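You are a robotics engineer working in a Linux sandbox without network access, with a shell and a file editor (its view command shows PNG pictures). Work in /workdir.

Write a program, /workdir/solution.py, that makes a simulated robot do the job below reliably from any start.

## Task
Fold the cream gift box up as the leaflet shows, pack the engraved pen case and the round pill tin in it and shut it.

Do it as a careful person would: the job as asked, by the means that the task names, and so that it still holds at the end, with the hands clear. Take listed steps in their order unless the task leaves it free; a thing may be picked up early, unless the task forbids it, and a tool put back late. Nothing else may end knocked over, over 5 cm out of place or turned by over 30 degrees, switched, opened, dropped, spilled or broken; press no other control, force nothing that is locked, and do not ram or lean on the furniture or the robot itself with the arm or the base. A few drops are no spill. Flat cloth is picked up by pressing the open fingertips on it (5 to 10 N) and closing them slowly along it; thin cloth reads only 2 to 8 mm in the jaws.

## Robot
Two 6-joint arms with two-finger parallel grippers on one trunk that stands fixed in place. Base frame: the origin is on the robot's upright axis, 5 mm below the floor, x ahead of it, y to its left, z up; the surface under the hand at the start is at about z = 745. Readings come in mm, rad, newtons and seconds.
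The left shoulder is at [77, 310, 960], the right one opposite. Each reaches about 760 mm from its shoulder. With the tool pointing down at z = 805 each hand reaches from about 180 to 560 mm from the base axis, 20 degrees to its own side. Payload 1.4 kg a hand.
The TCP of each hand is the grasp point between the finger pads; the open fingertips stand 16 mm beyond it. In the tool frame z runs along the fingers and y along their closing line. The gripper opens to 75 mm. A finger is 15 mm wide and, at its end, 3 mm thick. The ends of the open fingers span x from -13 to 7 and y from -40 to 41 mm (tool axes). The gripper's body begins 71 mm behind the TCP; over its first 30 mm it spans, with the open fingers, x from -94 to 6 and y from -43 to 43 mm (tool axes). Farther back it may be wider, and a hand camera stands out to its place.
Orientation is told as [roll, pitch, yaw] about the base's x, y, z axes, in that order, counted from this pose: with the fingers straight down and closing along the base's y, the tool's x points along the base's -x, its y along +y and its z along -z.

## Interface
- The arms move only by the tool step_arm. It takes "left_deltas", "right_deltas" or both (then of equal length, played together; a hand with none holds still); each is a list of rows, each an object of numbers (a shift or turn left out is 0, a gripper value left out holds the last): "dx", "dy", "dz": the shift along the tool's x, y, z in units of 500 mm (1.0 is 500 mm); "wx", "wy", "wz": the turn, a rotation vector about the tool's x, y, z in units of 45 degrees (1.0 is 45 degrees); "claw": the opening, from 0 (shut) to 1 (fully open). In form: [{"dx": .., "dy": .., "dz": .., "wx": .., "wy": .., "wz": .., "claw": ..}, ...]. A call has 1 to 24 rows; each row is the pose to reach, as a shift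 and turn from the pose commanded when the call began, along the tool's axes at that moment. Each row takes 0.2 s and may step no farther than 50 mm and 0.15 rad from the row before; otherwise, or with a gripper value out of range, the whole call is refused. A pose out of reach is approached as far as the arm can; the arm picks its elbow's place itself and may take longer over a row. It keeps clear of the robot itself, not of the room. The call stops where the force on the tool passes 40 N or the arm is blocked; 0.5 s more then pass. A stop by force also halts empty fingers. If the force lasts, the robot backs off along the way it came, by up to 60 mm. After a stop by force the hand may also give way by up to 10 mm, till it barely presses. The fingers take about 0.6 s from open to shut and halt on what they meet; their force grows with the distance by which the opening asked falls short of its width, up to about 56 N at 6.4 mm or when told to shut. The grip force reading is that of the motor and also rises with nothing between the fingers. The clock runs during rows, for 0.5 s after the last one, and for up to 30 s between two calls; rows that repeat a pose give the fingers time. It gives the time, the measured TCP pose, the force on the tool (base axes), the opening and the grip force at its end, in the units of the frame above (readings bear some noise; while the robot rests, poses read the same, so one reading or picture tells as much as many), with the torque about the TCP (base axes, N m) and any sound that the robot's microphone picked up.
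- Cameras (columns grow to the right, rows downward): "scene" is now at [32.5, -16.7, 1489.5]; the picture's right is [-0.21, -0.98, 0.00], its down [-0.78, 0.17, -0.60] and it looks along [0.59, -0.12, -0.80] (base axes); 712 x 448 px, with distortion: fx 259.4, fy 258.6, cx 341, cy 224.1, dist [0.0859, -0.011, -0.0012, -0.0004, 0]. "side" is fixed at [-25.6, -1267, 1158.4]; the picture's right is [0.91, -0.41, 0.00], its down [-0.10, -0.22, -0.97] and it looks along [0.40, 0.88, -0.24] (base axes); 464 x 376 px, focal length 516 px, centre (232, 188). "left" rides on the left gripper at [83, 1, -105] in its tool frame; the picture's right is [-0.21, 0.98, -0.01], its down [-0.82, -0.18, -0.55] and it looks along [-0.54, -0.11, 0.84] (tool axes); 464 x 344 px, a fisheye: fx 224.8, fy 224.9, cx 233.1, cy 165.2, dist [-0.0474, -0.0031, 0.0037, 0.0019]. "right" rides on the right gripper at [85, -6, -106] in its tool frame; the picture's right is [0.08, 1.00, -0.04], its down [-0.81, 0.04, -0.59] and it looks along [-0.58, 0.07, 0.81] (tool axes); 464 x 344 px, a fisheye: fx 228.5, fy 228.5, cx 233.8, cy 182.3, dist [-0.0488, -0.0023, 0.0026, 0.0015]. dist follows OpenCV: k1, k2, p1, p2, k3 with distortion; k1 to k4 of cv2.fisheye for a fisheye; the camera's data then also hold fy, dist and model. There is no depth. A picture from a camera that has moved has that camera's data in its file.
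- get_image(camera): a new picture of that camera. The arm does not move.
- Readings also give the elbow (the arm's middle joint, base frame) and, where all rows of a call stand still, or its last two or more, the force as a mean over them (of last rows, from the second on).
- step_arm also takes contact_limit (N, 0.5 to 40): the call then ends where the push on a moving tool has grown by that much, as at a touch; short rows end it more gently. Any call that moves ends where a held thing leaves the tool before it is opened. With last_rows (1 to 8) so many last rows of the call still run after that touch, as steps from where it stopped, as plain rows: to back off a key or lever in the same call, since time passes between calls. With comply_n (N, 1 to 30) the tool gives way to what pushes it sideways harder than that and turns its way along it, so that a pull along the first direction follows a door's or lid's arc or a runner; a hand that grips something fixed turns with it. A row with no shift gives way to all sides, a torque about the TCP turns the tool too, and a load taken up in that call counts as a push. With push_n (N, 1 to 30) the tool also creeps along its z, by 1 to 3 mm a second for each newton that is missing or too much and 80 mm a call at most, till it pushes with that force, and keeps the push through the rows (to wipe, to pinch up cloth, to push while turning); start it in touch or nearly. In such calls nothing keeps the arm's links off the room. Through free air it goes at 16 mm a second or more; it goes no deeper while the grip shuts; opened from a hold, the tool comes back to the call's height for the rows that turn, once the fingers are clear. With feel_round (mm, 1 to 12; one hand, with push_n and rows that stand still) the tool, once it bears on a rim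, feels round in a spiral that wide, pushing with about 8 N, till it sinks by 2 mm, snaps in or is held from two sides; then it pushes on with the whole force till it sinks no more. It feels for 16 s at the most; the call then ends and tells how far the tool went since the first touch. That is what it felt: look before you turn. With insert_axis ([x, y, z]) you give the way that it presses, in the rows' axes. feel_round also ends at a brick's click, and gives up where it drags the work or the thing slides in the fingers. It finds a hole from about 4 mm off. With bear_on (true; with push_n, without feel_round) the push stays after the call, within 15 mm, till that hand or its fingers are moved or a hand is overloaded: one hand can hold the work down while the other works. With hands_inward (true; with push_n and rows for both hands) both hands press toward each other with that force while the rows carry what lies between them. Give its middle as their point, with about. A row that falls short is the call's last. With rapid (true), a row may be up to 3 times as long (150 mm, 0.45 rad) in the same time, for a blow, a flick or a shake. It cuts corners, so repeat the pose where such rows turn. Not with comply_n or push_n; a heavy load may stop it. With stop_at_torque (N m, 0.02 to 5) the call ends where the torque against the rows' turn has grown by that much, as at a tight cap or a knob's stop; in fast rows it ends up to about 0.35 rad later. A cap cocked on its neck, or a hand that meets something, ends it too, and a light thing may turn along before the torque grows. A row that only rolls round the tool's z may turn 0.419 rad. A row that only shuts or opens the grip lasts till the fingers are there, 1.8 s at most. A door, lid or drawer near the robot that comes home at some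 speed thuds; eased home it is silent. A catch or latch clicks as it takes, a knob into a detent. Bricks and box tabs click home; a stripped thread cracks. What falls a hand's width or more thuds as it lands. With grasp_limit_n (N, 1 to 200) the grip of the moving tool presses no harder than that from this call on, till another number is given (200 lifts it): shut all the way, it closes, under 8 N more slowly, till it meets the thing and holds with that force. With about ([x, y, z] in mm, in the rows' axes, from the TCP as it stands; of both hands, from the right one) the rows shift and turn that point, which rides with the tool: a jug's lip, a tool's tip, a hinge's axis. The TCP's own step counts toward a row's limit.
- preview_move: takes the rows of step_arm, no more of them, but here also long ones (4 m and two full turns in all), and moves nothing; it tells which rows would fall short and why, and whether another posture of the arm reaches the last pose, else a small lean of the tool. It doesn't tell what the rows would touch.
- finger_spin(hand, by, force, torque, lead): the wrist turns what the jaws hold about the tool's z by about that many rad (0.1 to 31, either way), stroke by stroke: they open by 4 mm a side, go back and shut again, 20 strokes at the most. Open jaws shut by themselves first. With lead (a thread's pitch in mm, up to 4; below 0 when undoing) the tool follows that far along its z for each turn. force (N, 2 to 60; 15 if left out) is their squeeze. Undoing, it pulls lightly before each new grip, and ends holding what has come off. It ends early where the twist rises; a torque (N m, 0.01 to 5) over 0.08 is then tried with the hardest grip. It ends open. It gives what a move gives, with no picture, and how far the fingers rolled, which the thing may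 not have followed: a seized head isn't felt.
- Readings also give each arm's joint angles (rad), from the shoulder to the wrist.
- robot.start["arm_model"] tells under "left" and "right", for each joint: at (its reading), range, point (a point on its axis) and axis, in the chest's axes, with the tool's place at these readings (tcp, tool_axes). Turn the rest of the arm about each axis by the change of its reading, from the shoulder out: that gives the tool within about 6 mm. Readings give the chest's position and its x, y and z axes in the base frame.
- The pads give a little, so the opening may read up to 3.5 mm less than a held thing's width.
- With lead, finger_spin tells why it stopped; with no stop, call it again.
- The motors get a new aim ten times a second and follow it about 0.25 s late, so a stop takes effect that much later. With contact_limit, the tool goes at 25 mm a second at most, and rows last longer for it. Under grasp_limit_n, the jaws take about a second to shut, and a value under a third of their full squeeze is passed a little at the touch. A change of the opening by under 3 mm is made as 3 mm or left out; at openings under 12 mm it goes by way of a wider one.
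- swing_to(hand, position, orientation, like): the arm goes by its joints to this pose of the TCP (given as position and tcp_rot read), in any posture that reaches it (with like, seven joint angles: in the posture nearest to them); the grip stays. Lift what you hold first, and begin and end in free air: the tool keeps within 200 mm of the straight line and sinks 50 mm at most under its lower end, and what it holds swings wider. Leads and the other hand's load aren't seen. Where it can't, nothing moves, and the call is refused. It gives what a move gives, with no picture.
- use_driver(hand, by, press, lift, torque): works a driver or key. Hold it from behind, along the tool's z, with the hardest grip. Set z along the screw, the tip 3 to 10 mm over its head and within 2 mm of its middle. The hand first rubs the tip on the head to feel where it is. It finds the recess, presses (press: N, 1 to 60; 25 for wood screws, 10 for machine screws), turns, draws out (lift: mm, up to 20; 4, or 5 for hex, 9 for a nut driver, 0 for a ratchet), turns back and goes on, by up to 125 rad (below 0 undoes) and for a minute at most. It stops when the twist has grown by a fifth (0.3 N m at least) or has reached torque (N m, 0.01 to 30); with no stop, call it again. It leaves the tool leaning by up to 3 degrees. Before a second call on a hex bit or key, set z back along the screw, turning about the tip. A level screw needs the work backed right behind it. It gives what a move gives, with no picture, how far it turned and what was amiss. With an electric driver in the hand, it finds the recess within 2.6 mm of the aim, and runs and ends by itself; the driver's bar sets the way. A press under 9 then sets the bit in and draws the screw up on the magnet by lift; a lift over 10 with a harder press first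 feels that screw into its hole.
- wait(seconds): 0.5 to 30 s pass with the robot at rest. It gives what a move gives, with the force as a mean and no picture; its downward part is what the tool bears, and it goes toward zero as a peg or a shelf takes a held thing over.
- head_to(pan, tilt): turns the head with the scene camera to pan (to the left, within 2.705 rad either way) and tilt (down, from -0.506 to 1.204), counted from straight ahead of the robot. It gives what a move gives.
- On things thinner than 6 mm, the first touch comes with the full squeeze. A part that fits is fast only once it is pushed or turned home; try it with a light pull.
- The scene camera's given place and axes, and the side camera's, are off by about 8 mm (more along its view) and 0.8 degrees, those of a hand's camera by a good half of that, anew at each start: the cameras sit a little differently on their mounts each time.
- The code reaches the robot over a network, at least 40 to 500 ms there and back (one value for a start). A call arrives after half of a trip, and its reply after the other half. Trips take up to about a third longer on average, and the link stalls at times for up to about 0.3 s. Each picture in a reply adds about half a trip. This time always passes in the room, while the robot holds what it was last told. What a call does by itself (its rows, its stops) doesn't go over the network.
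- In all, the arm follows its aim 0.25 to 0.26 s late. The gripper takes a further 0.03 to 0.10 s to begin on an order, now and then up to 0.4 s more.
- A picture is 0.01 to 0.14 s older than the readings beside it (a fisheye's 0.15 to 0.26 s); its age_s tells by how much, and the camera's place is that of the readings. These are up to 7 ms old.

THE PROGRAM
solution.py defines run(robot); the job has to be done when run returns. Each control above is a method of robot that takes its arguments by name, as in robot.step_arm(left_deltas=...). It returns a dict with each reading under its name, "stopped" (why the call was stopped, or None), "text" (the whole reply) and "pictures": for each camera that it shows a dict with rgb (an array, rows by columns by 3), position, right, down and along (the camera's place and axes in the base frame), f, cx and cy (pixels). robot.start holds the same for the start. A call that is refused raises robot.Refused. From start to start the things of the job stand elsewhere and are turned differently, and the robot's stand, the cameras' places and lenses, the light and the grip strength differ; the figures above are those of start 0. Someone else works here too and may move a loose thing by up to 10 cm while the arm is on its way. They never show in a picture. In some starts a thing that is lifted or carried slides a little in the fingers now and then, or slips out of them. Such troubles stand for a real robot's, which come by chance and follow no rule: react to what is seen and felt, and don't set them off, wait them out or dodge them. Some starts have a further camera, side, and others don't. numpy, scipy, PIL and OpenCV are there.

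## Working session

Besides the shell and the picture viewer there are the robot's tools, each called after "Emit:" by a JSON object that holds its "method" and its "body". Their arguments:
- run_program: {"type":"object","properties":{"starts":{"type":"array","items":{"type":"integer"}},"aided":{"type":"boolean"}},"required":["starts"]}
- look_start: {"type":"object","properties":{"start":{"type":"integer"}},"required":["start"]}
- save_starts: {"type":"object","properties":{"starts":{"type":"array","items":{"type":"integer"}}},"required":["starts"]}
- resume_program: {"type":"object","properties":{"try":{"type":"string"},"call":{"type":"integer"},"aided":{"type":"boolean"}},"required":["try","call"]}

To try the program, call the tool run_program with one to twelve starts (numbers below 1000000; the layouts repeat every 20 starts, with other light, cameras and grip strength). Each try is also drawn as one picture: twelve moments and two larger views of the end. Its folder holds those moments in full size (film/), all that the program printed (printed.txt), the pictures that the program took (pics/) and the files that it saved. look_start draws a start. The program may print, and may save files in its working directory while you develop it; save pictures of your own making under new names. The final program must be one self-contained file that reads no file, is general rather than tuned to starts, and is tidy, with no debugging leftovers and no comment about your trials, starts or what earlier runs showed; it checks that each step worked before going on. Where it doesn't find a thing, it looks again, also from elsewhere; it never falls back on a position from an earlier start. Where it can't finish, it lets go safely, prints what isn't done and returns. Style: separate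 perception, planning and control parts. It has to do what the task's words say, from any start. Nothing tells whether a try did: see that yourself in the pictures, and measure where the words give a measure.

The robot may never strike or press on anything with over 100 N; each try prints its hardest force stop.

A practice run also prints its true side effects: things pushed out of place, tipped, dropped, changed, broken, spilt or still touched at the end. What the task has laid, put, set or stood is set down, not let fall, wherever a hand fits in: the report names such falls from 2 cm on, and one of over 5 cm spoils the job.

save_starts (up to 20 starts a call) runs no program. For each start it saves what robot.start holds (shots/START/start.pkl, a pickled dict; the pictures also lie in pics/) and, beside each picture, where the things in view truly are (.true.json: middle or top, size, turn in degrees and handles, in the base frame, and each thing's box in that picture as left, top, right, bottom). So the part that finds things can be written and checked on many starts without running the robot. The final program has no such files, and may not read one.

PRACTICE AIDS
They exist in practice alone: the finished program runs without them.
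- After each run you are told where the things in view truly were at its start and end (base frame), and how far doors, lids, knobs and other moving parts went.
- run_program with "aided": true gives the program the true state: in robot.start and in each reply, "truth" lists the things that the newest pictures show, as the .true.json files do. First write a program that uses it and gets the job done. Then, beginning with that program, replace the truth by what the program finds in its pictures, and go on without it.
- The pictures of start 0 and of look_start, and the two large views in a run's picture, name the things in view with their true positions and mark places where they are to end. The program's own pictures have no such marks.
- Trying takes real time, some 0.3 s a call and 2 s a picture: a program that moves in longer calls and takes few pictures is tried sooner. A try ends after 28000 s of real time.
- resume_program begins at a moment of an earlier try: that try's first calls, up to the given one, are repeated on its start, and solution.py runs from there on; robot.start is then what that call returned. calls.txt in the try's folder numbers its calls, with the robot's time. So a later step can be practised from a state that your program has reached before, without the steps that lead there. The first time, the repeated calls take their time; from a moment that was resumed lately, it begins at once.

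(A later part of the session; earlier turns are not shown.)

```bash
cd /workdir; cat dev/ctl.py dev/plan.py
```

```text
TIP = np.array([0.0, 0.0, 16.0])
OPENING = 75.0


class Stopped(Exception):
    """A move was cut short."""


class Aim:
    """Where a hand is to be: the point between its fingertips, its axes, opening and push."""

    def __init__(self, tip, rot, gap=0.0, push=(0.0, 0.0, 0.0)):
        self.tip, self.rot = np.array(tip, float), rot
        self.gap, self.push = float(gap), np.array(push, float)

    def but(self, **changes):
        return Aim(**{**vars(self), **changes})

    def moved(self, shift):
        return self.but(tip=self.tip + shift)

    def toward(self, other, share):
        return Aim(self.tip + (other.tip - self.tip) * share,
                   self.rot @ from_rotvec(rotvec(self.rot.T @ other.rot) * share),
                   self.gap + (other.gap - self.gap) * share,
                   self.push + (other.push - self.push) * share)


class Arms:
    """Moves the fingertips along true paths, allowing for the joints' errors, friction and give."""

    STIFFNESS = np.array([80.0, 80.0, 80.0, 40.0, 10.0, 10.0]) * 1000
    FRICTION = np.array([0.0045, 0.014, 0.009, 0.007, 0.009, 0.008])
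    DROOP = np.array([0.0, 0.0, 0.002, 0.0, 0.0, 0.0])

    def __init__(self, robot):
        self.robot = robot
        self.model = {h: ArmModel(h) for h in HANDS}
        self.sent = {h: (np.array(robot.start[h + "_position"]), from_rpy(robot.start[h + "_tcp_rot"])) for h in HANDS}
        self.drive = {h: np.zeros(6) for h in HANDS}
        self.trim = {h: np.zeros(6) for h in HANDS}
        self.read(robot.start)
        self.aim = {h: self.at(h) for h in HANDS}

    def read(self, reply):
        self.reply = reply
        self.q = {h: np.delete(reply[h + "_joint angles"], 2) for h in HANDS}

    def strain(self, hand):
        return inverse(hand, *self.sent[hand])[0] - self.q[hand]

    def at(self, hand):
        pos, rot = self.model[hand].pose(self.q[hand], np.tanh(self.strain(hand) / 0.004))
        return Aim(pos + rot @ TIP, rot, np.clip(self.reply[hand + "_finger_gap"], 0, OPENING))

    def joints(self, hand, aim):
        return self.model[hand].joints(aim.tip - aim.rot @ TIP, aim.rot)[0]

    def spring(self, hand):
        """The fingertips' stiffness in N/mm."""
        arms = levers(hand, self.q[hand], TIP)
        return np.linalg.inv(arms.T @ (arms / self.STIFFNESS[:, None]))

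    def aim_at(self, hand, q, gap):
        pos, rot = self.model[hand].pose(q)
        return Aim(pos + rot @ TIP, rot, gap)

    def _commands(self, hand, aims):
        before, out = self.joints(hand, self.aim[hand]), []
        for aim in aims:
            q = self.joints(hand, aim)
            self.drive[hand] = np.clip(self.drive[hand] + (q - before) / 0.002, -1, 1)
            before = q
            q = q + self.drive[hand] * (self.FRICTION + self.model[hand].play) - self.DROOP + self.trim[hand]
            q = q + levers(hand, q, TIP) @ aim.push / self.STIFFNESS
            out.append((*forward(hand, q), aim.gap))
        self.aim[hand] = aims[-1]
        return out

    def move(self, ways, step=30.0, rest=0, **options):
        """Plays the hands' lists of aims together; step is the longest row in mm."""
        ways = {h: list(w) if isinstance(w, (list, tuple)) else [w] for h, w in ways.items()}
        legs = max(map(len, ways.values()))
        ways = {h: [self.aim[h]] + w + w[-1:] * (legs - len(w)) for h, w in ways.items()}
        aims = {h: [] for h in ways}
        for i in range(legs):
            count = int(np.ceil(max(max(np.linalg.norm(w[i + 1].tip - w[i].tip) / step, 1,
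                                        np.linalg.norm(rotvec(w[i].rot.T @ w[i + 1].rot)) / min(0.1, step / 100),
                                        abs(w[i + 1].gap - w[i].gap) / 25,
                                        np.linalg.norm(w[i + 1].push - w[i].push) / 2.5) for w in ways.values())))
            for h, w in ways.items():
                aims[h] += [w[i].toward(w[i + 1], (k + 1) / count) for k in range(count)]
        self.play({h: a + a[-1:] * rest for h, a in aims.items()}, **options)

    def travel(self, routes):
        """Moves the hands through free air along lists of joint angles, with an opening each."""
        aims = {h: [] for h in routes}
        for h, (route, gap) in routes.items():
            for q0, q1 in zip(route, route[1:]):
                count = int(max(np.abs(q1 - q0)[:3].sum() / 0.085, np.abs(q1 - q0).sum() / 0.14)) + 1
                aims[h] += [self.aim_at(h, q, gap) for q in np.linspace(q0, q1, count + 1)[1:]]
        count = max(map(len, aims.values()))
        self.play({h: [a[min((k + 1) * len(a) // count, len(a) - 1)] for k in range(-1, count)] for h, a in aims.items()})

    def play(self, aims, **options):
        rows = {h: self._commands(h, a) for h, a in aims.items()}
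        for first in range(0, max(map(len, rows.values())), 24):
            call = {h + "_deltas": self._relative(h, r[first:first + 24]) for h, r in rows.items()}
            self.read(self.robot.step_arm(**call, **options))
            short = [h for h in rows if h + " hand out of reach" in self.reply["text"]]
            if self.reply["stopped"] or short:
                for h in rows:
                    if self.reply["stopped"] or h in short:
                        self.sent[h] = forward(h, self.q[h] + self.drive[h] * self.FRICTION * (not self.reply["stopped"]))
                    self.aim[h] = self.at(h).but(gap=self.aim[h].gap)
                raise Stopped(self.reply["stopped"] or [l for l in self.reply["text"].split('\n') if 'out of reach' in l])

    def settle(self, hand):
        """Makes the robot's commanded pose agree with the one kept here, which a stop upsets."""
        pos, rot = self.sent[hand]
        self.read(self.robot.swing_to(hand=hand, position=pos.tolist(), orientation=to_rpy(rot).tolist()))

    def _relative(self, hand, commands):
        pos0, rot0 = self.sent[hand]
        self.sent[hand] = commands[-1][:2]
        names = ("dx", "dy", "dz", "wx", "wy", "wz", "claw")
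        return [dict(zip(names, map(float, [*rot0.T @ (pos - pos0) / 500, *rotvec(rot0.T @ rot) / (np.pi / 4),
                                            np.clip(gap / OPENING, 0, 1)]))) for pos, rot, gap in commands]


def pointing(z, y):
    z = unit(z)
    y = unit(y - z * np.dot(y, z))
    return np.column_stack([np.cross(y, z), y, z])


from itertools import product
ENOUGH = 25.0
READY = np.array([-0.3, 0.05, 1.25, 1.25, 1.57, 0.0])


def other(hand):
    return HANDS[hand == "left"]


def tilt(axis, degrees):
    return turn(axis, np.radians(degrees))


class Stroke:
    """A way for one hand: key aims with the box's shape at each, and the panels it may touch."""

    def __init__(self, hand, keys, touch=(), cost=0.0, **details):
        self.hand, self.keys, self.touch, self.cost = hand, keys, touch, cost
        self.aims = [aim for aim, _ in keys]
        self.margin, self.balls = -np.inf, None
        vars(self).update(details)


class Planner:
    """Picks the ways that keep the arms within their ranges and clear of everything."""

    DECK_EDGE, DECK_MIDDLE, DECK_HALF = 170.0, 822.0, 33.0

    def __init__(self, arms):
        self.arms = arms
        self.leaflet = None
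        self.things = {}

    def room(self, balls, box, touch=()):
        p, r = balls[:, :3], balls[:, 3]
        deck = np.hypot(np.maximum(p[:, 0] - self.DECK_EDGE, 0), np.maximum(abs(p[:, 2] - self.DECK_MIDDLE) - self.DECK_HALF, 0))
        gaps = {"deck": (deck - r).min() - 12}
        if self.leaflet is not None:
            origin, rot, outline = self.leaflet
            gaps["leaflet"] = (plate_distance((p - origin) @ rot, outline) - r).min() - 5
        if box is not None:
            slack = np.where(np.arange(len(r)) < FINGERS, 10.0, 0.0) - r
            gaps["table"] = (p[:, 2] - box.origin[2] + slack)[r > 4].min() * 1.5
            for name in box.panels:
                gaps[name] = (box.distance(name, p) + slack)[FINGERS * (name in touch):].min()
        for name, thing in self.things.items():
            gaps[name] = apart(balls[FINGERS * (name in touch):], thing)
        self.why = min(gaps, key=gaps.get)
        return min(gaps.values())

    def reach(self, hand, aim):
        q, spare = self.arms.model[hand].joints(aim.tip - aim.rot @ TIP, aim.rot)
        sent = q + levers(hand, q, TIP) @ aim.push / Arms.STIFFNESS if aim.push.any() else q
        play = min((np.minimum(q, sent) - JOINT_RANGE[:, 0]).min(), (JOINT_RANGE[:, 1] - np.maximum(q, sent)).min())
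        return q, sent, min((play - 0.03) * 200, (spare - 3) * 1.5)

    def rate(self, stroke, floor=0.0):
        poses, margin, shapes = [], ENOUGH, []
        for aim in stroke.aims:
            poses.append(self.reach(stroke.hand, aim))
            margin = min(margin, poses[-1][2]); stroke.why = 'reach'
            if margin < floor:
                return False
        for (aim, box), (q, sent, _) in zip(stroke.keys, poses):
            shapes.append(arm_balls(stroke.hand, q, aim.gap))
            m = self.room(shapes[-1], box, stroke.touch)
            if m < margin: margin, stroke.why = m, self.why
            if sent is not q:
                shapes.append(arm_balls(stroke.hand, sent, aim.gap))
                m = self.room(shapes[-1], None) + 5
                if m < margin: margin, stroke.why = m, 'sent ' + self.why
            if margin < floor:
                return False
        stroke.margin, stroke.balls = margin, np.vstack(shapes)
        stroke.balls = stroke.balls[stroke.balls[:, 3] > 4]
        return True

    def ranked(self, strokes, count=1):
        best = []
        for stroke in sorted(strokes, key=lambda s: s.cost):
            floor = best[-1].margin - best[-1].cost + stroke.cost if len(best) == count else 0.0
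            if floor >= ENOUGH:
                break
            if self.rate(stroke, max(floor, 0.0)):
                best = sorted(best + [stroke], key=lambda s: s.cost - s.margin)[:count]
        return best

    def pair(self, works, holds):
        best, score = None, -np.inf
        holds = self.ranked(holds, 60)
        for work, hold in product(self.ranked(works, 25), holds):
            margin = min(work.margin, hold.margin)
            twist = max(abs(np.cross(aim.tip - hold.aims[1].tip, aim.push)[2]) for aim in work.aims)
            cost = work.cost + hold.cost + twist / 50
            if work.hand != hold.hand and margin - cost > score:
                margin = min(margin, apart(work.balls, hold.balls) - 12)
                if margin > 0 and margin - cost > score:
                    best, score = (work, hold, margin), margin - cost
        return best

    def route(self, hand, goal, gap, box, blocker):
        """Joint angles from where the hand is to a goal, round the box and the other arm."""
        start = self.arms.joints(hand, self.arms.aim[hand])

        def clear(q):
            balls = arm_balls(hand, q, gap)
            return min(self.room(balls, box), apart(balls, blocker) - 12)

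        needed = min(ENOUGH, clear(start) - 2, clear(goal) - 2)

        def free(q0, q1):
            return all(clear(q) >= needed for q in np.linspace(q0, q1, int(np.abs(q1 - q0) @ [16, 16, 12, 8, 7, 4]) + 2))

        if free(start, goal):
            return [start, goal]
        chance = np.random.default_rng(0)
        for spread in np.linspace(0.1, 0.8, 300):
            lift = np.array([0, -1.0, 0, 0, 0, 0]) * spread
            vias = [np.clip(start + (goal - start) * share + lift + chance.normal(size=6) * spread * 0.7,
                            JOINT_RANGE[:, 0] + 0.3, JOINT_RANGE[:, 1] - 0.1) for share in np.sort(chance.random(2))]
            route = [start, *vias, goal]
            if min(map(clear, vias)) >= needed and all(map(free, route, route[1:])):
                return route
        return None


def apart(one, two):
    square = (one[:, :3] ** 2).sum(1)[:, None] + (two[:, :3] ** 2).sum(1) - 2 * one[:, :3] @ two[:, :3].T
    return (np.sqrt(np.maximum(square, 0)) - one[:, 3:] - two[:, 3]).min()


def holds(shapes, spots, force):
    """Shut fingers pressing on the blank at one of the spots (x, y in the base's axes, and a cost)."""
    box = shapes[0]
    for hand, (x, y, cost), lean, swing, spin in product(HANDS, spots, (25, 45), (0, 35), (0, 1, -1)):
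        side = 1 if hand == "left" else -1
        rot = tilt(EZ, side * swing) @ tilt(EX, -side * lean) @ tilt(EZ, 90 * spin) @ TOOL_DOWN
        down = Aim(box.point("base", [x, y, CARD / 2]), rot, 0, -force * EZ)
        above = Aim(down.tip - rot[:, 2] * 30 + EZ * 30, rot)
        yield Stroke(hand, [(above, box)] + [(down, shape) for shape in shapes], flat_panels(shapes), cost)


def flat_panels(shapes):
    return [name for name in shapes[0].panels if all(s.corners(name)[:, 2].max() < s.origin[2] + 6 for s in shapes)]


def rolls(box, name, wanted):
    """One fingertip on a flat panel beside its crease and one against its edge roll it up."""
    panel = box.panels[name]
    origin, axes = box.folded({name: 0}).frame(name)
    edge = panel.outline[panel.outline[:, 0] > panel.length - 1, 1]
    middle, half = edge.mean(), np.ptp(edge) / 2
    for hand, along, sign, top in product(HANDS, (0, 0.25, -0.25, 0.55, -0.55), (1, -1), range(wanted, 27, -6)):
        if name == "inner" and abs(along) > 0.1:
            continue

        def pose(angle, lift, span, gap, force=0.0, along=along, sign=sign):
            rot = axes @ tilt(EY, -angle)
            foot = origin + axes @ [-1, middle + along * half, CARD / 2 + lift]
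            return Aim(foot + rot[:, 0] * span / 2, rot @ pointing(-EZ, sign * EX), gap, -force * EZ)

        span = panel.length + 8
        keys = [(pose(-4, 30, span, span), box), (pose(-4, 0, span, span, 20), box),
                (pose(top, 0, span - 7, span - 7, 16), box.folded({name: top})),
                (pose(top - 12, 40, span + 9, span + 9), box.folded({name: top / 2}))]
        yield Stroke(hand, keys, flat_panels([box.folded({name: 0})]), abs(along) * 4 + (wanted - top) / 2, pose=pose, top=top)


def bearing(box, name, along, face, depth):
    """Where a fingertip is when the finger, whose face runs along `face`, bears on a panel's outside."""
    origin, axes = box.frame(name)
    edge = origin + axes @ [box.panels[name].length, along, -CARD / 2]
    return edge + depth * (face if face @ axes[:, 2] < 0 else -axes[:, 0])


def course(box, name, stations, spacing=2.0):
    """Shapes that lead through the stations' angles, in even steps of the panel's edge."""
    shapes, edge = [box], [box.panels[name].length, 0, 0]
    for angles in stations:
        start, end = shapes[-1], shapes[-1].folded(angles)
        count = int(1.15 * np.linalg.norm(end.point(name, edge) - start.point(name, edge)) / spacing) + 1
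        shapes += [start.toward(end, (k + 1) / count) for k in range(count)]
    return shapes


def slope(box, name):
    """How far a panel has turned from flat, together with the panels that it hangs on."""
    return box.angles[name] + slope(box, box.panels[name].parent) if name != "base" else 0.0


def flat_axes(box, name):
    return box.rot @ box.panels[name].axes


def hooks(shapes, name, offsets):
    """One finger hooks under a lifted panel's edge and pushes it through a course."""
    box, axes = shapes[0], flat_axes(shapes[0], name)
    depth = min(15.0, bearing(box, name, 0, -EZ, 0)[2] - box.origin[2] - 2)
    rest = box.toward(shapes[-1], 0.45)
    for hand, along, sign, lean, cant in product(HANDS, offsets, (1, -1), (10, 18, 26), (0, 15, -15, 30, -30)):
        rot = axes @ tilt(EY, lean) @ tilt(EX, cant) @ pointing(-EZ, sign * EX)

        def key(shape, force, along=along, sign=sign, lean=lean, rot=rot):
            tip = bearing(shape, name, along, axes @ tilt(EY, lean) @ -EZ, depth) + EZ * 6 * abs(rot[2, 0])
            jam = np.interp(slope(shape, name), (35, 70, 110), (12 - lean / 5, 5, 1.5)) * (force > 0)
            return Aim(tip - rot[:, 1] * sign * 25, rot, 50, shape.frame(name)[1] @ [-jam, 0, force])

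        ready, clear = key(box, 0).moved(axes[:, 0] * 9), key(rest, 0).moved(axes[:, 0] * 5)
        keys = [(ready.moved(EZ * 35), box), (ready, box)] + [(key(s, 8), s) for s in shapes[::-len(shapes) // 3][::-1]]
        keys += [(clear, rest), (clear.moved(EZ * 45), rest)]
        yield Stroke(hand, keys, flat_panels([box]) + [name], abs(along) / 20 + abs(cant) / 10 + (26 - lean) / 2, key=key, shapes=shapes, name=name)


def curls(shapes):
    """One fingertip rolls the inner wall over into the box while the other finger stays outside."""
    box, axes = shapes[0], flat_axes(shapes[0], "inner")
    home = box.folded(dict.fromkeys(("front", "top", "inner"), 90))
    for hand, sign, cant in product(HANDS, (1, -1), (0, 15, -15)):
        def key(shape, force, gap=None, sign=sign, cant=cant):
            angle = slope(shape, "inner")
            gap = np.interp(angle, (100, 160), (30, 66)) if gap is None else gap
            rot = axes @ tilt(EY, np.interp(angle, (60, 130), (35, 0))) @ tilt(EX, cant) @ pointing(-EZ, sign * EX)
            tip = shape.point("inner", [box.panels["inner"].length - 16, 0, -CARD / 2 - np.interp(angle, (120, 180), (3, 0))])
            return Aim(tip + rot[:, 1] * sign * gap / 2, rot, gap, force * shape.frame("inner")[1][:, 2])

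        ready = key(box, 0).moved(axes[:, 0] * 14)
        keys = [(ready.moved(EZ * 40), box), (ready, box)] + [(key(s, 10), s) for s in shapes[::-len(shapes) // 3][::-1]]
        keys += [(key(home, 0, 10), home), (key(home, 0, 30).moved(EZ * 70), home)]
        yield Stroke(hand, keys, ("base", "front", "top", "inner"), abs(cant) / 5, key=key, shapes=shapes, name="inner", home=home)


def pinches(name, grips, shapes, depth, pushes=None, cost=0.0, touch=(), inset=0.0):
    """Shut fingers carry a panel through some shapes. A grip is a point, the fingers' way and a cost."""
    pushes = pushes or [np.zeros(3)] * len(shapes)
    for hand, sign, (point, way, extra) in product(HANDS, (1, -1), grips):
        local = pointing([*way, 0], sign * EZ)

        def key(shape, gap, back=0.0, push=(0, 0, 0), point=point, local=local):
            origin, axes = shape.frame(name)
            return Aim(origin + axes @ ([*point, inset] - local[:, 2] * back), axes @ local, gap, push)

        keys = [(key(shapes[0], 28, depth + 25), shapes[0]), (key(shapes[0], 28), shapes[0])]
        keys += [(key(s, CARD, 0, push), s) for s, push in zip(shapes[1:], pushes[1:])] + [(key(shapes[-1], 24, depth + 25), shapes[-1])]
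        yield Stroke(hand, keys, (name, shapes[0].panels[name].parent, *touch), cost + extra, key=key, shapes=shapes, pushes=pushes)


def ear_pinches(box, name):
    panel = box.panels[name]
    up = panel.axes[0, 1] * np.sign(panel.hinge[0])
    top = (panel.outline[:, 1] * up).max()
    grips = [((panel.length - 14, up * (top - 19)), (-np.sin(slant), -up * np.cos(slant)), abs(slant) * 10) for slant in (0, 0.25, 0.5, -0.2)]
    shapes = [box.folded({panel.parent: 87, name: angle}) for angle in (box.angles[name], 45, 90, 134, 80)]
    return pinches(name, grips, shapes, 19)


def edge_grips(box, name, depth, offsets=(0,)):
    return [((box.panels[name].length - depth, along), (-np.cos(slant), np.sin(slant)), abs(slant) * 10 + abs(along) / 20)
            for slant in (0, 0.3, -0.3, 0.6, -0.6) for along in offsets]
```

```bash
cd /workdir; cat dev/act.py dev/lab.py dev/box1.py dev/e12.py dev/e13.py dev/e14.py dev/e15.py
```

```text
class Failed(Exception):
    """A step can't be done or didn't work."""


class Hands:
    """Carries out the planned strokes."""

    def __init__(self, arms, planner):
        self.arms, self.planner = arms, planner
        self.box = self.hold = None

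    def go(self, hand, aim):
        arms = self.arms
        blocker = arm_balls(other(hand), arms.q[other(hand)], arms.aim[other(hand)].gap)
        route = self.planner.route(hand, arms.joints(hand, aim), aim.gap, self.box, blocker)
        if route is None:
            raise Failed("no free way for the " + hand + " hand")
        arms.travel({hand: (route, aim.gap)})

    def park(self, *hands):
        for hand in hands or HANDS:
            if np.abs(self.arms.q[hand] - READY).max() > 0.1:
                self.go(hand, self.arms.aim_at(hand, READY, self.arms.aim[hand].gap))

    def begin(self, work, hold):
        self.hold = hold
        self.go(hold.hand, hold.aims[0])
        self.go(work.hand, work.aims[0])
        self.arms.move({hold.hand: [hold.aims[1].but(push=np.zeros(3)), hold.aims[1]]}, step=10)

    def end(self, work, hold):
        self.arms.move({hold.hand: [hold.aims[1].but(push=np.zeros(3)), hold.aims[0]]}, step=15)
        self.hold = None
        self.park(work.hand, hold.hand)

    def roll(self, stroke, length):
        arms, hand, pose = self.arms, stroke.hand, stroke.pose
        axis = unit(rotvec(pose(10, 0, 0, 0).rot @ pose(0, 0, 0, 0).rot.T))
        gap = span = length + 8
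        level = -np.degrees(3.0 / span)

        def inner_share():
            return 0.5 - 1000 * (axis @ arms.reply[hand + "_torque"]) / span / max(arms.reply[hand + "_ft_force"][2], 5)

        def rock(level, force, step):
            for _ in range(6):
                o.append(f'{level:.1f}:{inner_share():.1f}')
                if (inner_share() > 0.7) == (step > 0):
                    break
                level += step
                arms.move({hand: pose(level, 0, span, gap, force)})
            return level

        self.go(hand, stroke.aims[0]); o = self.o = []
        arms.move({hand: [pose(level, 0, span, gap), pose(level, 0, span, gap, 10)]}, step=5)
        level = rock(level, 10, 0.9)
        while (arms.reply[hand + "_grip_force"] < 2 or arms.reply[hand + "_finger_gap"] > length - 1) and gap > length - 9:
            gap = span = gap - 3.2
            arms.move({hand: pose(level, 0, span, gap, 10)}); o.append(st(hand, stroke))
        span = arms.reply[hand + "_finger_gap"]
        level -= 0.8
        arms.move({hand: pose(level, 0, span, gap, 23)})
        level = rock(rock(level, 23, -0.8), 23, 0.45)
        arms.play({hand: [pose(level, 0, span, span - 8, 23)]}, grasp_limit_n=15); o.append(st(hand, stroke))
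        for k, angle in enumerate((8, 20, stroke.top)):
            arms.move({hand: pose(angle, 0, span, span - 11.5 - 3.2 * k, 23 - k)}, step=4, rest=8 * (k == 2), grasp_limit_n=16 + k / 2); o.append((round(angle), *st(hand, stroke)))
        print('roll', robot.n, *o)
        arms.move({hand: pose(stroke.top * 0.6, 0, span, arms.aim[hand].gap, 16)}, step=6)
        arms.play({hand: [pose(stroke.top * 0.6, 0, span + 8, span + 8, force) for force in (12, 8, 4, 0)]}, grasp_limit_n=200)
        arms.move({hand: stroke.aims[-1]}, step=12)

    def recover(self):
        arms = self.arms
        for hand in HANDS:
            here = arms.at(hand)
            if here.tip[2] < self.box.origin[2] + 280:
                here.gap = min(here.gap + 12, OPENING) if here.gap > 1 else 0
                arms.move({hand: [here, here, here.moved(25 * EZ - 25 * here.rot[:, 2])]}, step=10, grasp_limit_n=200)
            arms.settle(hand)

    def braced(self, hand, aims, **options):
        """Moves the working hand while the holding hand takes up a share of its sideways push."""
        if self.hold is None:
            return self.arms.move({hand: aims}, **options)
        held = self.hold.aims[1]
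        self.arms.move({hand: aims, other(hand): [held.but(push=held.push - aim.push * [0.55, 0.55, 0]) for aim in aims]}, **options)

    def follow(self, work, limit, stride=10.0):
        """Pushes a panel through its course, raising the force as far as the card needs."""
        arms, hand, shapes = self.arms, work.hand, work.shapes
        tips = np.array([work.key(shape, 0).tip for shape in shapes])
        run = np.r_[0, np.cumsum(np.linalg.norm(np.diff(tips, axis=0), axis=1))]
        self.braced(hand, [work.aims[1], work.key(shapes[0], 0), work.key(shapes[0], 1)], step=6)
        at, force, stalls, o = 0, 2.5, 0, []
        while stalls < 2 and run[-1] - run[at] > 2:
            ahead = min(np.searchsorted(run, run[at] + stride), len(run) - 1)
            self.braced(hand, [work.key(shapes[i], force) for i in ((at + ahead + 1) // 2, ahead)], step=8)
            reached = int(np.linalg.norm(tips - arms.at(hand).tip, axis=1).argmin())
            gained = run[reached] - run[at]
            stalls += gained < 2 and force >= limit
            force = float(np.clip(force + np.clip((run[ahead] - run[at] - gained) * 0.17, -2.5, 2), 1, limit))
            at = reached; o.append(f"{slope(shapes[at], work.name):.0f}:{dbg()} d{np.linalg.norm(tips[at] - arms.at(hand).tip):.0f} f{force:.0f};")
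        print('follow', *o)
        return force

    def push(self, work):
        arms, hand, shapes = self.arms, work.hand, work.shapes
        force = self.follow(work, 16)
        self.braced(hand, [work.key(shapes[-1], force + 2)], rest=20); show('over')
        self.braced(hand, [work.key(shapes[len(shapes) * 7 // 8], force / 2), work.key(shapes[len(shapes) * 3 // 4], 0)] + work.aims[-2:], step=8)

    def curl(self, work):
        arms, hand = self.arms, work.hand
        force = self.follow(work, 20)
        for share in np.linspace(0, 1, 6):
            shape = work.shapes[-1].toward(work.home, share)
            gap = (work.key(work.home, 0, 0).tip - work.key(shape, 0, 0).tip) @ flat_axes(shape, "inner")[:, 0] + 3 * CARD
            arms.move({hand: work.key(shape, 0, gap).but(push=-max(force, 12) * EZ)}); show('sq', [hand])
        arms.move({hand: work.key(work.home, 0, 10).but(gap=0)}, rest=5); show('shut', [hand])
        arms.move({hand: [arms.aim[hand].but(gap=30)] * 3 + [work.aims[-1]]}, step=12); show('off')

    def pinch(self, work, dwell=(-2,)):
        arms, hand, shapes, pushes = self.arms, work.hand, work.shapes, work.pushes
        arms.move({hand: work.aims[1]}, step=8, rest=1)
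        arms.move({hand: work.aims[1].but(gap=0)}, rest=1); show('pinch', [hand])
        for i in range(1, len(shapes)):
            way = [work.key(shapes[i - 1].toward(shapes[i], share), 0, 0, pushes[i - 1] * (1 - share) + pushes[i] * share)
                   for share in np.linspace(0, 1, 9)[1:]]
            self.braced(hand, way, step=10, rest=14 * (i - len(shapes) in dwell)); show('turn', [hand])
        arms.move({hand: [work.key(shapes[-1], 24)] * 3 + work.aims[-1:]}, step=10)
import pickle, time
np.set_printoptions(precision=1, suppress=True, linewidth=200)
SHORT = {'lid flap':'flap','right front ear':'front ear-','left front ear':'front ear+','right back ear':'back ear-','left back ear':'back ear+','left lid wing':'wing+','right lid wing':'wing-','lid':'lid','inner wall':'inner','wall top':'top','front wall':'front','back wall':'back','left side':'side+','right side':'side-'}
class Rec:
    def __init__(s, robot):
        s.r = robot; s.start = robot.start; s.Refused = robot.Refused; s.n = globals().get('RESUME_N', 0); s.T = {}; s.f = open('log.pkl', 'wb'); s.state = lambda: None
        s.note('start', {}, robot.start)
    def note(s, name, kw, r):
        for t in r.get('truth') or []:
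            k = t['name'].replace('cream gift box', '').strip(); s.T[SHORT.get(k, k)] = dict(t, n=s.n)
        pickle.dump((s.n, name, kw, r, s.state()), s.f); s.f.flush()
    def __getattr__(s, name):
        def f(**kw):
            r = getattr(s.r, name)(**kw); s.n += 1; s.note(name, kw, r); return r
        return f
    seen = {}
    def brief(s, pose=True):
        cur = {k.replace('ront ear', 'e').replace('ack ear', 'e'): round(t['now']) for k, t in s.T.items() if 'now' in t}; b = s.T.get('')
        if b: cur['box'] = tuple(round(x) for x in (*b['centre'], (b['yaw'] + 360) % 360 - 180, b['tilt']))
        ch = {k: v for k, v in cur.items() if np.abs(np.subtract(v, s.seen.get(k, 0))).max() > 1}; s.seen.update(ch)
        return ' '.join(f'{k}={v}'.replace(' ', '') for k, v in ch.items())
import builtins
def print(*a):
    with open('out.txt', 'a') as f: builtins.print(*a, file=f)
d = np.radians
import os; DRY = os.getcwd() == '/tmp/dry'
def setup(rob, s, dims, z):
    global A, P, Hn, robot, DIMS, Z
    robot = Rec(rob); A = Arms(robot); P = Planner(A); Hn = Hands(A, P); DIMS, Z = dims, z
    for h in HANDS: A.model[h].set(CAL[s, h]); A.aim[h] = A.at(h)
    robot.state = lambda: (dict(A.sent), {h: vars(A.aim[h]) for h in HANDS}, dict(A.drive))
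    if 'RESUME' in globals():
        robot.f.seek(0); robot.f.truncate(); robot.note('start', {}, dict(robot.start, truth=RESUME_T))
        A.sent, aims, A.drive = pickle.loads(RESUME); A.aim = {h: Aim(**aims[h]) for h in HANDS}
    Hn.box = truebox()
def truebox():
    if DRY and Hn.box is not None: return Hn.box
    T = robot.T; b = T['']; y = d(b['yaw'] + 180); n = b['n']
    Pv = np.array([T[k]['pivot'] for k in ('flap', 'lid', 'back', 'front', 'top', 'inner') if k in T and T[k]['n'] == n] + [b['centre']])[:, :2]
    o = np.array(b['centre'][:2])
    if len(Pv) > 2:
        v = np.linalg.svd(Pv - Pv.mean(0))[2][0]; v *= np.sign(v @ [-np.sin(y), np.cos(y)]); y = np.arctan2(-v[0], v[1])
    return Box(DIMS, (*o, Z), y, {k: t['now'] for k, t in T.items() if 'now' in t})
def look():
    robot.get_image(camera='scene'); Hn.box = truebox(); show('look'); return Hn.box
def felt(h):
    J = levers(h, A.q[h], TIP); w = 1 / (A.FRICTION * A.STIFFNESS)
    return np.linalg.lstsq(J * w[:, None], (A.strain(h) - A.drive[h] * A.FRICTION + A.DROOP) * A.STIFFNESS * w, rcond=None)[0]
def dbg(): return robot.brief()
def show(t='', hs=()):
    R = Hn.box.rot.T; snd = [l for l in A.reply['text'].split('\n') if 'sound' in l or 'click' in l or 'heard' in l]
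    print(t, f'#{robot.n}', robot.brief(), *[f"| {h[0]} e{R@(A.at(h).tip - A.aim[h].tip)} f{R@felt(h)} g{A.reply[h+'_finger_gap']}/{A.reply[h+'_grip_force']:.0f}" for h in hs], *snd)
def st(h, s): return (A.reply[h + '_finger_gap'], round(A.reply[h + '_grip_force']), *robot.brief().split())
def desc(*ss):
    for s in ss: print('  plan', s.hand, 'margin', round(s.margin), s.why, 'cost', round(s.cost), 'tip', (Hn.box.rot.T @ (s.aims[1].tip - Hn.box.origin)).round(), 'z', Hn.box.rot.T @ s.aims[1].rot[:, 2], 'x', Hn.box.rot.T @ s.aims[1].rot[:, 0])
def do_roll(name, top, need):
    for k in range(3):
        if Hn.box.angles[name] < need: try_roll(name, top)
    assert Hn.box.angles[name] >= need
def why(ss):
    ok = sorted([s for s in ss if P.rate(s, -150)], key=lambda s: -s.margin)
    for s in ok[:3]: print('why', s.hand, round(s.margin), s.why, 'reach', [round(P.reach(s.hand, a)[2]) for a in s.aims], 'room', [(round(P.room(arm_balls(s.hand, P.reach(s.hand, a)[0], a.gap), b, s.touch)), P.why) for a, b in s.keys], (100 * min((P.reach(s.hand, a) for a in s.aims), key=lambda r: r[2])[1]).astype(int))
def do(op, works, hs):
    works, hs = list(works), list(hs)
    if not P.pair(works, hs): why(works); why(hs)
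    w, h, m = P.pair(works, hs); desc(w, h)
    Hn.begin(w, h); op(w); Hn.box = w.keys[-1][1] if DRY else truebox(); Hn.end(w, h); look()
def do_wall(name, spots):
    b = Hn.box; c = course(b, name, [{name: 75}, {name: 144}])
    do(Hn.push, hooks(c, name, (20, -20, 50, -50)), holds([b, c[-1]], spots, 22)); assert Hn.box.angles[name] > 60
def try_roll(name, top):
    b = Hn.box; s = P.ranked(rolls(b, name, top))[0]; desc(s)
    try: Hn.roll(s, b.panels[name].length)
    except Stopped as e: print(robot.n, str(e)[:30], *Hn.o); Hn.recover()
    Hn.box = s.keys[-1][1] if DRY else truebox(); Hn.park(); look()
def run(rob):
    setup(rob, 2, (196, 163, 47), 738.6); b = look()
    for n, s in (('side+', 1), ('side-', -1)):
        if Hn.box.angles[n] < 60: do_roll(n, 34, 9); do_wall(n, [(s * u, v, 0) for u in (0, -30) for v in (-35, 0, 35)])
    for n in ('front ear+', 'front ear-', 'back ear+', 'back ear-'):
        if Hn.box.angles[n] < 60: do(Hn.pinch, ear_pinches(Hn.box, n), holds([Hn.box], [(0, -200, 0), (0, 160, 0)], 10))
    F = lambda *rows: [dict(zip(('front', 'top', 'inner'), r)) for r in rows]
    spots = [(0, v, (30 - v) / 20) for v in (30, 0, -30)]
    if slope(Hn.box, 'inner') < 40:
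        do_roll('inner', 34, 9); b = Hn.box
        c = course(b, 'inner', F((8, 10, 26), (25, 13, 31), (66, 10, 28)))
        do(Hn.push, hooks(c, 'inner', (0,)), holds([b, c[-1]], spots, 22))
    b = Hn.box
    if b.angles['inner'] < 35:
        c = [b] + [b.folded(a) for a in F((20, 20, 45), (4, 30, 60), (4, 45, 88), (30, 25, 55), (85, 15, 42), (55, 15, 42))]
        do(lambda w: Hn.pinch(w, (-2, -4)), pinches('inner', edge_grips(b, 'inner', 28), c, 28, [-f * EZ for f in (0, 4, 7, 9, 0)] + [b.rot @ [0, -4, 0], 0 * EZ]), holds(c[:1] + c[-2:], [(0, -104, 0)], 18))
    b = Hn.box; assert slope(b, 'inner') > 95
    c = course(b, 'inner', F((70, 25, 55), (72, 40, 75), (76, 50, 80)))
    do(Hn.curl, curls(c), holds([b, c[-1]], spots, 15))
def presses(box, hand):
    axes = box.rot
    for along, lean, cant, spin in product((-35, -50, -65), (0, 15, 30, 45), (0, -15, -30, -45), (0, 45, -45, 90, -90, 135, -135)):
        rot = axes @ tilt(EY, cant) @ tilt(EX, lean) @ tilt(EZ, spin) @ TOOL_DOWN
        down = Aim(box.point('top', [STRIP / 2, 0, -CARD / 2]) + axes[:, 0] * along, rot, 0, -30 * EZ)
        yield Stroke(hand, [(Aim(down.tip + 40 * EZ, rot), box), (down, box)], ('front', 'top', 'inner', 'front ear+', 'front ear-'), lean / 10 + abs(cant) / 10 + 3 * (spin % 180 == 0))
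def run(rob):
    setup(rob, 2, (196, 163, 47), 738.6); b = Hn.box
    r = A.aim['right']; A.move({'right': [r.but(push=0 * EZ), r.but(push=0 * EZ).moved(60 * EZ - 30 * r.rot[:, 2])]}); show('free', ['left'])
    home = b.folded(dict(front=90, top=90, inner=90)); Hn.box = home
    P.things['arm'] = arm_balls('left', A.q['left'], 12)
    why(list(presses(home, 'right'))); s = P.ranked(presses(home, 'right'))[0]; desc(s); del P.things['arm']
    Hn.go('right', s.aims[0]); A.move({'right': s.aims[1].but(push=0 * EZ).moved(4 * EZ)}, step=8)
    for f, g in ((4, 0), (10, 0), (10, 12), (14, 12), (18, 12), (22, 12), (26, 12), (30, 12), (33, 12), (30, 0), (30, 15), (30, 0)):
        try: A.move({'right': s.aims[1].but(push=-f * EZ), 'left': A.aim['left'].but(gap=g, push=0 * EZ)}, rest=3)
        except Stopped as e: print(e)
        show((f, g), ['right', 'left'])
    A.move({'right': [s.aims[1].but(push=0 * EZ), s.aims[0]]}); show('up')
    A.move({'left': [A.aim['left'].but(gap=40)] * 3}); show('open')
    A.move({'left': A.aim['left'].moved(70 * EZ)}); look()
def scoops(box, name, lifted, shapes, depth, pushes=None):
    axes = flat_axes(box, name)
    for s in pinches(name, edge_grips(box, name, depth, (0, 30, -30)), [lifted] + shapes, depth, pushes):
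        grip = s.aims[1]; up = lifted.frame(name)[1][:, 2]
        along = (grip.tip - lifted.frame(name)[0]) @ axes[:, 1]
        edge = box.point(name, [box.panels[name].length, along, 0]); edge[2] = box.origin[2] + 2.5 + 7 * abs(grip.rot[2, 0])
        low = [grip.but(tip=edge + axes[:, 0] * out + up * 14) for out in (12, -10)]
        mid = box.toward(lifted, 0.5)
        s.scoop = [low[0], low[0].but(push=-1.5 * EZ), low[1].but(push=-1.5 * EZ),
                   grip.but(tip=bearing(mid, name, along, -lifted.frame(name)[1][:, 0], depth) + up * 14), grip.moved(up * 12.4)]
        s.keys = [(low[0].moved(40 * EZ), box), (low[1], box)] + s.keys[1:]; s.grip = grip
        s.aims = [a for a, _ in s.keys]
        yield s
def scoop(w):
    for a in w.scoop: A.move({w.hand: a}, step=7); show('sc', [w.hand])
    A.move({w.hand: w.grip.but(gap=8)}, step=5)
    w.aims[1] = w.grip.but(gap=0); Hn.pinch(w)
def wing_pinches(box, name):
    panel = box.panels[name]; up = -panel.axes[1, 1]; top = (panel.outline[:, 1] * up).max() - 10
    grips = [((panel.length - 14, up * (top - 20)), (-np.sin(slant), -up * np.cos(slant)), abs(slant - 0.3) * 5) for slant in (0.15, 0.3, 0.5)]
    for back in (box.angles['back'], 70):
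        shapes = [box] + [box.folded({'back': back, name: angle}) for angle in (45, 90, 134)] + [box.folded({name: 80})]
        yield from pinches(name, grips, shapes, 20, touch=['flap'])
def run(rob):
    setup(rob, 2, (196, 163, 47), 738.6); b = Hn.box
    spots = [(0, v, (v + 40) / 20) for v in (-40, -10, 20)]
    if slope(b, 'lid') < 20:
        do_roll('flap', 34, 9); b = Hn.box
        lifted = b.folded({'back': 38 - b.angles['flap']}); c = [b.folded({'back': a}) for a in (45, 60, 85, 50)]
        do(scoop, scoops(b, 'flap', lifted, c, 22, [0 * EZ] + [f * s.frame('lid')[1][:, 0] for f, s in zip((8, 12, 8, 0), c)]), holds([b, c[2]], [(0, -50, 0)], 24))
    for n in ('wing-', 'wing+'):
        arrange(lambda b: wing_pinches(b, n)); do(Hn.pinch, wing_pinches(Hn.box, n), holds([Hn.box], spots, 12))
    arrange(flap_pinches); b = Hn.box
    do(lambda w: Hn.pinch(w, (-3,)), flap_pinches(b), holds([b], spots, 12))
def arrange(make):
    b = Hn.box
    poses = [b.placed([x, y, Z], d(w)) for x, y, w in product((350, 380, 410, 440), (50, 100), (8, 0, -8, -16, -24))]
    for c in [b] + sorted(poses, key=lambda c: np.linalg.norm(c.origin - b.origin) + 200 * abs(c.yaw - b.yaw)):
        s = P.ranked(make(c))
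        if s and s[0].margin > 3: break
    if c is not b:
        s = P.ranked(drags(b, c))[0]; desc(s); h = s.hand; print('to', c.origin, np.degrees(c.yaw))
        Hn.go(h, s.aims[0]); A.move({h: [s.aims[1].but(push=0 * EZ), s.aims[1]]}, step=10)
        A.move({h: s.aims[2:-1]}, step=8, rest=2); show('dragged', [h])
        A.move({h: [A.aim[h].but(push=0 * EZ), s.aims[-1]]}, step=12); Hn.box = c; Hn.park(); look()
def drags(box, goal):
    for hand, v, spin, lean in product(HANDS, (-20, 10), (0, 45, -45, 90, -90), (0, 15, -15)):
        local = tilt(EZ, spin) @ tilt(EY, lean) @ TOOL_DOWN
        pull = 1.8 * unit(goal.point('base', [0, v, 0]) - box.point('base', [0, v, 0]))
        keys = [(Aim(s.point('base', [0, v, CARD / 2]), s.rot @ local, 75, pull * (k > 0) - 7 * EZ), s) for k in np.linspace(0, 1, 4) for s in [box.toward(goal, k)]]
        up = lambda a: Aim(a.tip + 70 * EZ, a.rot, 75)
        yield Stroke(hand, [(up(keys[0][0]), box)] + keys + [(up(keys[-1][0]), goal)], flat_panels([box]), abs(lean) / 5)
def flap_pinches(b):
    for top in (130, 118, 106, 95):
        c = [b] + [b.folded({'back': k, 'lid': 0, 'flap': f}) for k, f in ((30, 70), (10, top), (10 + 0.45 * top, 0.58 * top), (35, 0.58 * top))]
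        yield from pinches('flap', edge_grips(b, 'flap', 22, (0, 30, -30)), c, 22, cost=(130 - top) / 2)
def closers(box):
    axes = flat_axes(box, 'lid'); L = box.panels['lid'].length
    for hand, sign, cant in product(HANDS, (1, -1), (0, 15, -15, 30, -30)):
        def key(shape, r, lean, press=0.0, shove=0.0, off=0.0, sign=sign, cant=cant):
            rot = axes @ tilt(EY, lean) @ tilt(EX, cant) @ pointing(-EZ, sign * EX)
            tip = shape.point('lid', [r, 0, -CARD / 2 - 2 - off])
            return Aim(tip + rot[:, 1] * sign * 27, rot, 54, press * shape.frame('lid')[1][:, 2] - shove * axes[:, 0])
        up = box.folded({'back': 80, 'lid': 8}); S = lambda a: box.folded({'back': 90, 'lid': a, 'wing+': 90, 'wing-': 90})
        keys = [(key(box, L - 25, 60, off=40), box), (key(box, L - 25, 60), box), (key(up, L - 25, 50), up), (key(up, 45, 45), up), (key(S(62), 45, 40, 5, 5), S(62)), (key(S(90), 45, 28, 8, 5), S(90))]
        yield Stroke(hand, keys, ('lid', 'back', 'flap', 'back ear+', 'back ear-'), abs(cant) / 5, key=key, up=up, S=S)
def tuckers(box):
    axes = flat_axes(box, 'front')
    for hand, spin, cant, lean in product(HANDS, (0, 180, 90, -90), (0, 15, -15, 30, -30), (60, 50)):
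        rot = axes @ tilt(EY, lean) @ tilt(EX, cant) @ tilt(EZ, spin) @ pointing(-EZ, EX)
        def key(shape, name, r, force=0.0, off=0.0, rot=rot):
            return Aim(shape.point(name, [r, 0, -CARD / 2]) + axes[:, 0] * off, rot, 0, -force * axes[:, 0])
        S = lambda a, f: box.folded({'back': 90, 'lid': a, 'flap': f, 'wing+': 90, 'wing-': 90})
        keys = [(key(box, 'front', 25, 0, 30), box), (key(box, 'front', 25), S(62, 65)), (key(S(62, 105), 'flap', 20, 6), S(62, 105)), (key(S(79, 105), 'flap', 20, 6), S(79, 105))]
        yield Stroke(hand, keys, ('lid', 'flap', 'front', 'top', 'inner', 'front ear+', 'front ear-'), abs(cant) / 5 + (60 - lean) / 3 + (spin % 180) / 30, key=key)
def shut():
    arrange(closers)
    b = Hn.box; c = P.ranked(closers(b))[0]; t = P.ranked(tuckers(b))[0]; desc(c, t); h, g = c.hand, t.hand; L = b.panels['lid'].length
    def mv(tag, x, y, **k): A.move({h: x, g: y}, step=8, **k); show(tag, [h, g])
    Hn.go(g, t.aims[0]); Hn.go(h, c.aims[0]); stop = lambda f: t.key(b, 'front', 25, f)
    mv('touch', c.aims[1], stop(0))
    mv('up', [c.key(b.toward(c.up, k), L - 25, 60 - 10 * k, 1) for k in np.linspace(0, 1, 5)], stop(1))
    mv('down', c.key(c.up, 45, 45, 2.5), stop(2.5))
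    for a in (10, 25, 40, 52, 60): mv(a, c.key(c.S(a), 45, 45 - a / 12, 4, a / 15), stop(4))
    F = lambda a, f: c.S(a).folded({'flap': f}); f0 = b.angles['flap']
    mv('leave', c.key(c.S(60), 45, 40, 4, 0), [t.key(b, 'front', 25, 0, 35), t.key(F(60, f0), 'flap', 22, 0, 35), t.key(F(60, f0), 'flap', 22, 0, 3)])
    for a, f, k in ((60, 75, 3), (60, 90, 6), (62, 105, 8), (66, 108, 9), (72, 108, 9), (76, 108, 9), (80, 108, 9)):
        mv((a, f), c.key(c.S(a), 45, 45 - a / 6, 4, k), t.key(F(a, f), 'flap', 22, k))
    mv('off', c.key(c.S(82), 45, 30, 6, 2), t.key(F(80, 100), 'flap', 22, 0, 25))
    mv('on', c.key(c.S(90), 45, 28, 10, 4), A.aim[g].moved(40 * EZ))
    top = A.aim[g].but(tip=c.S(90).point('lid', [L - 15, 0, -CARD / 2]))
    mv('top', A.aim[h], [top.moved(35 * EZ), top])
    for f in (5, 12, 20): mv(f, A.aim[h], top.but(push=-f * EZ))
    mv('free', [c.key(c.S(90), 45, 28), c.key(c.S(90), 25, 28, off=40)], [top, top.moved(50 * EZ)]); A.read(robot.wait(seconds=5)); show('wait')
    Hn.box = c.S(90); Hn.park(); look()
run0 = run
def run(rob): run0(rob); shut()
```

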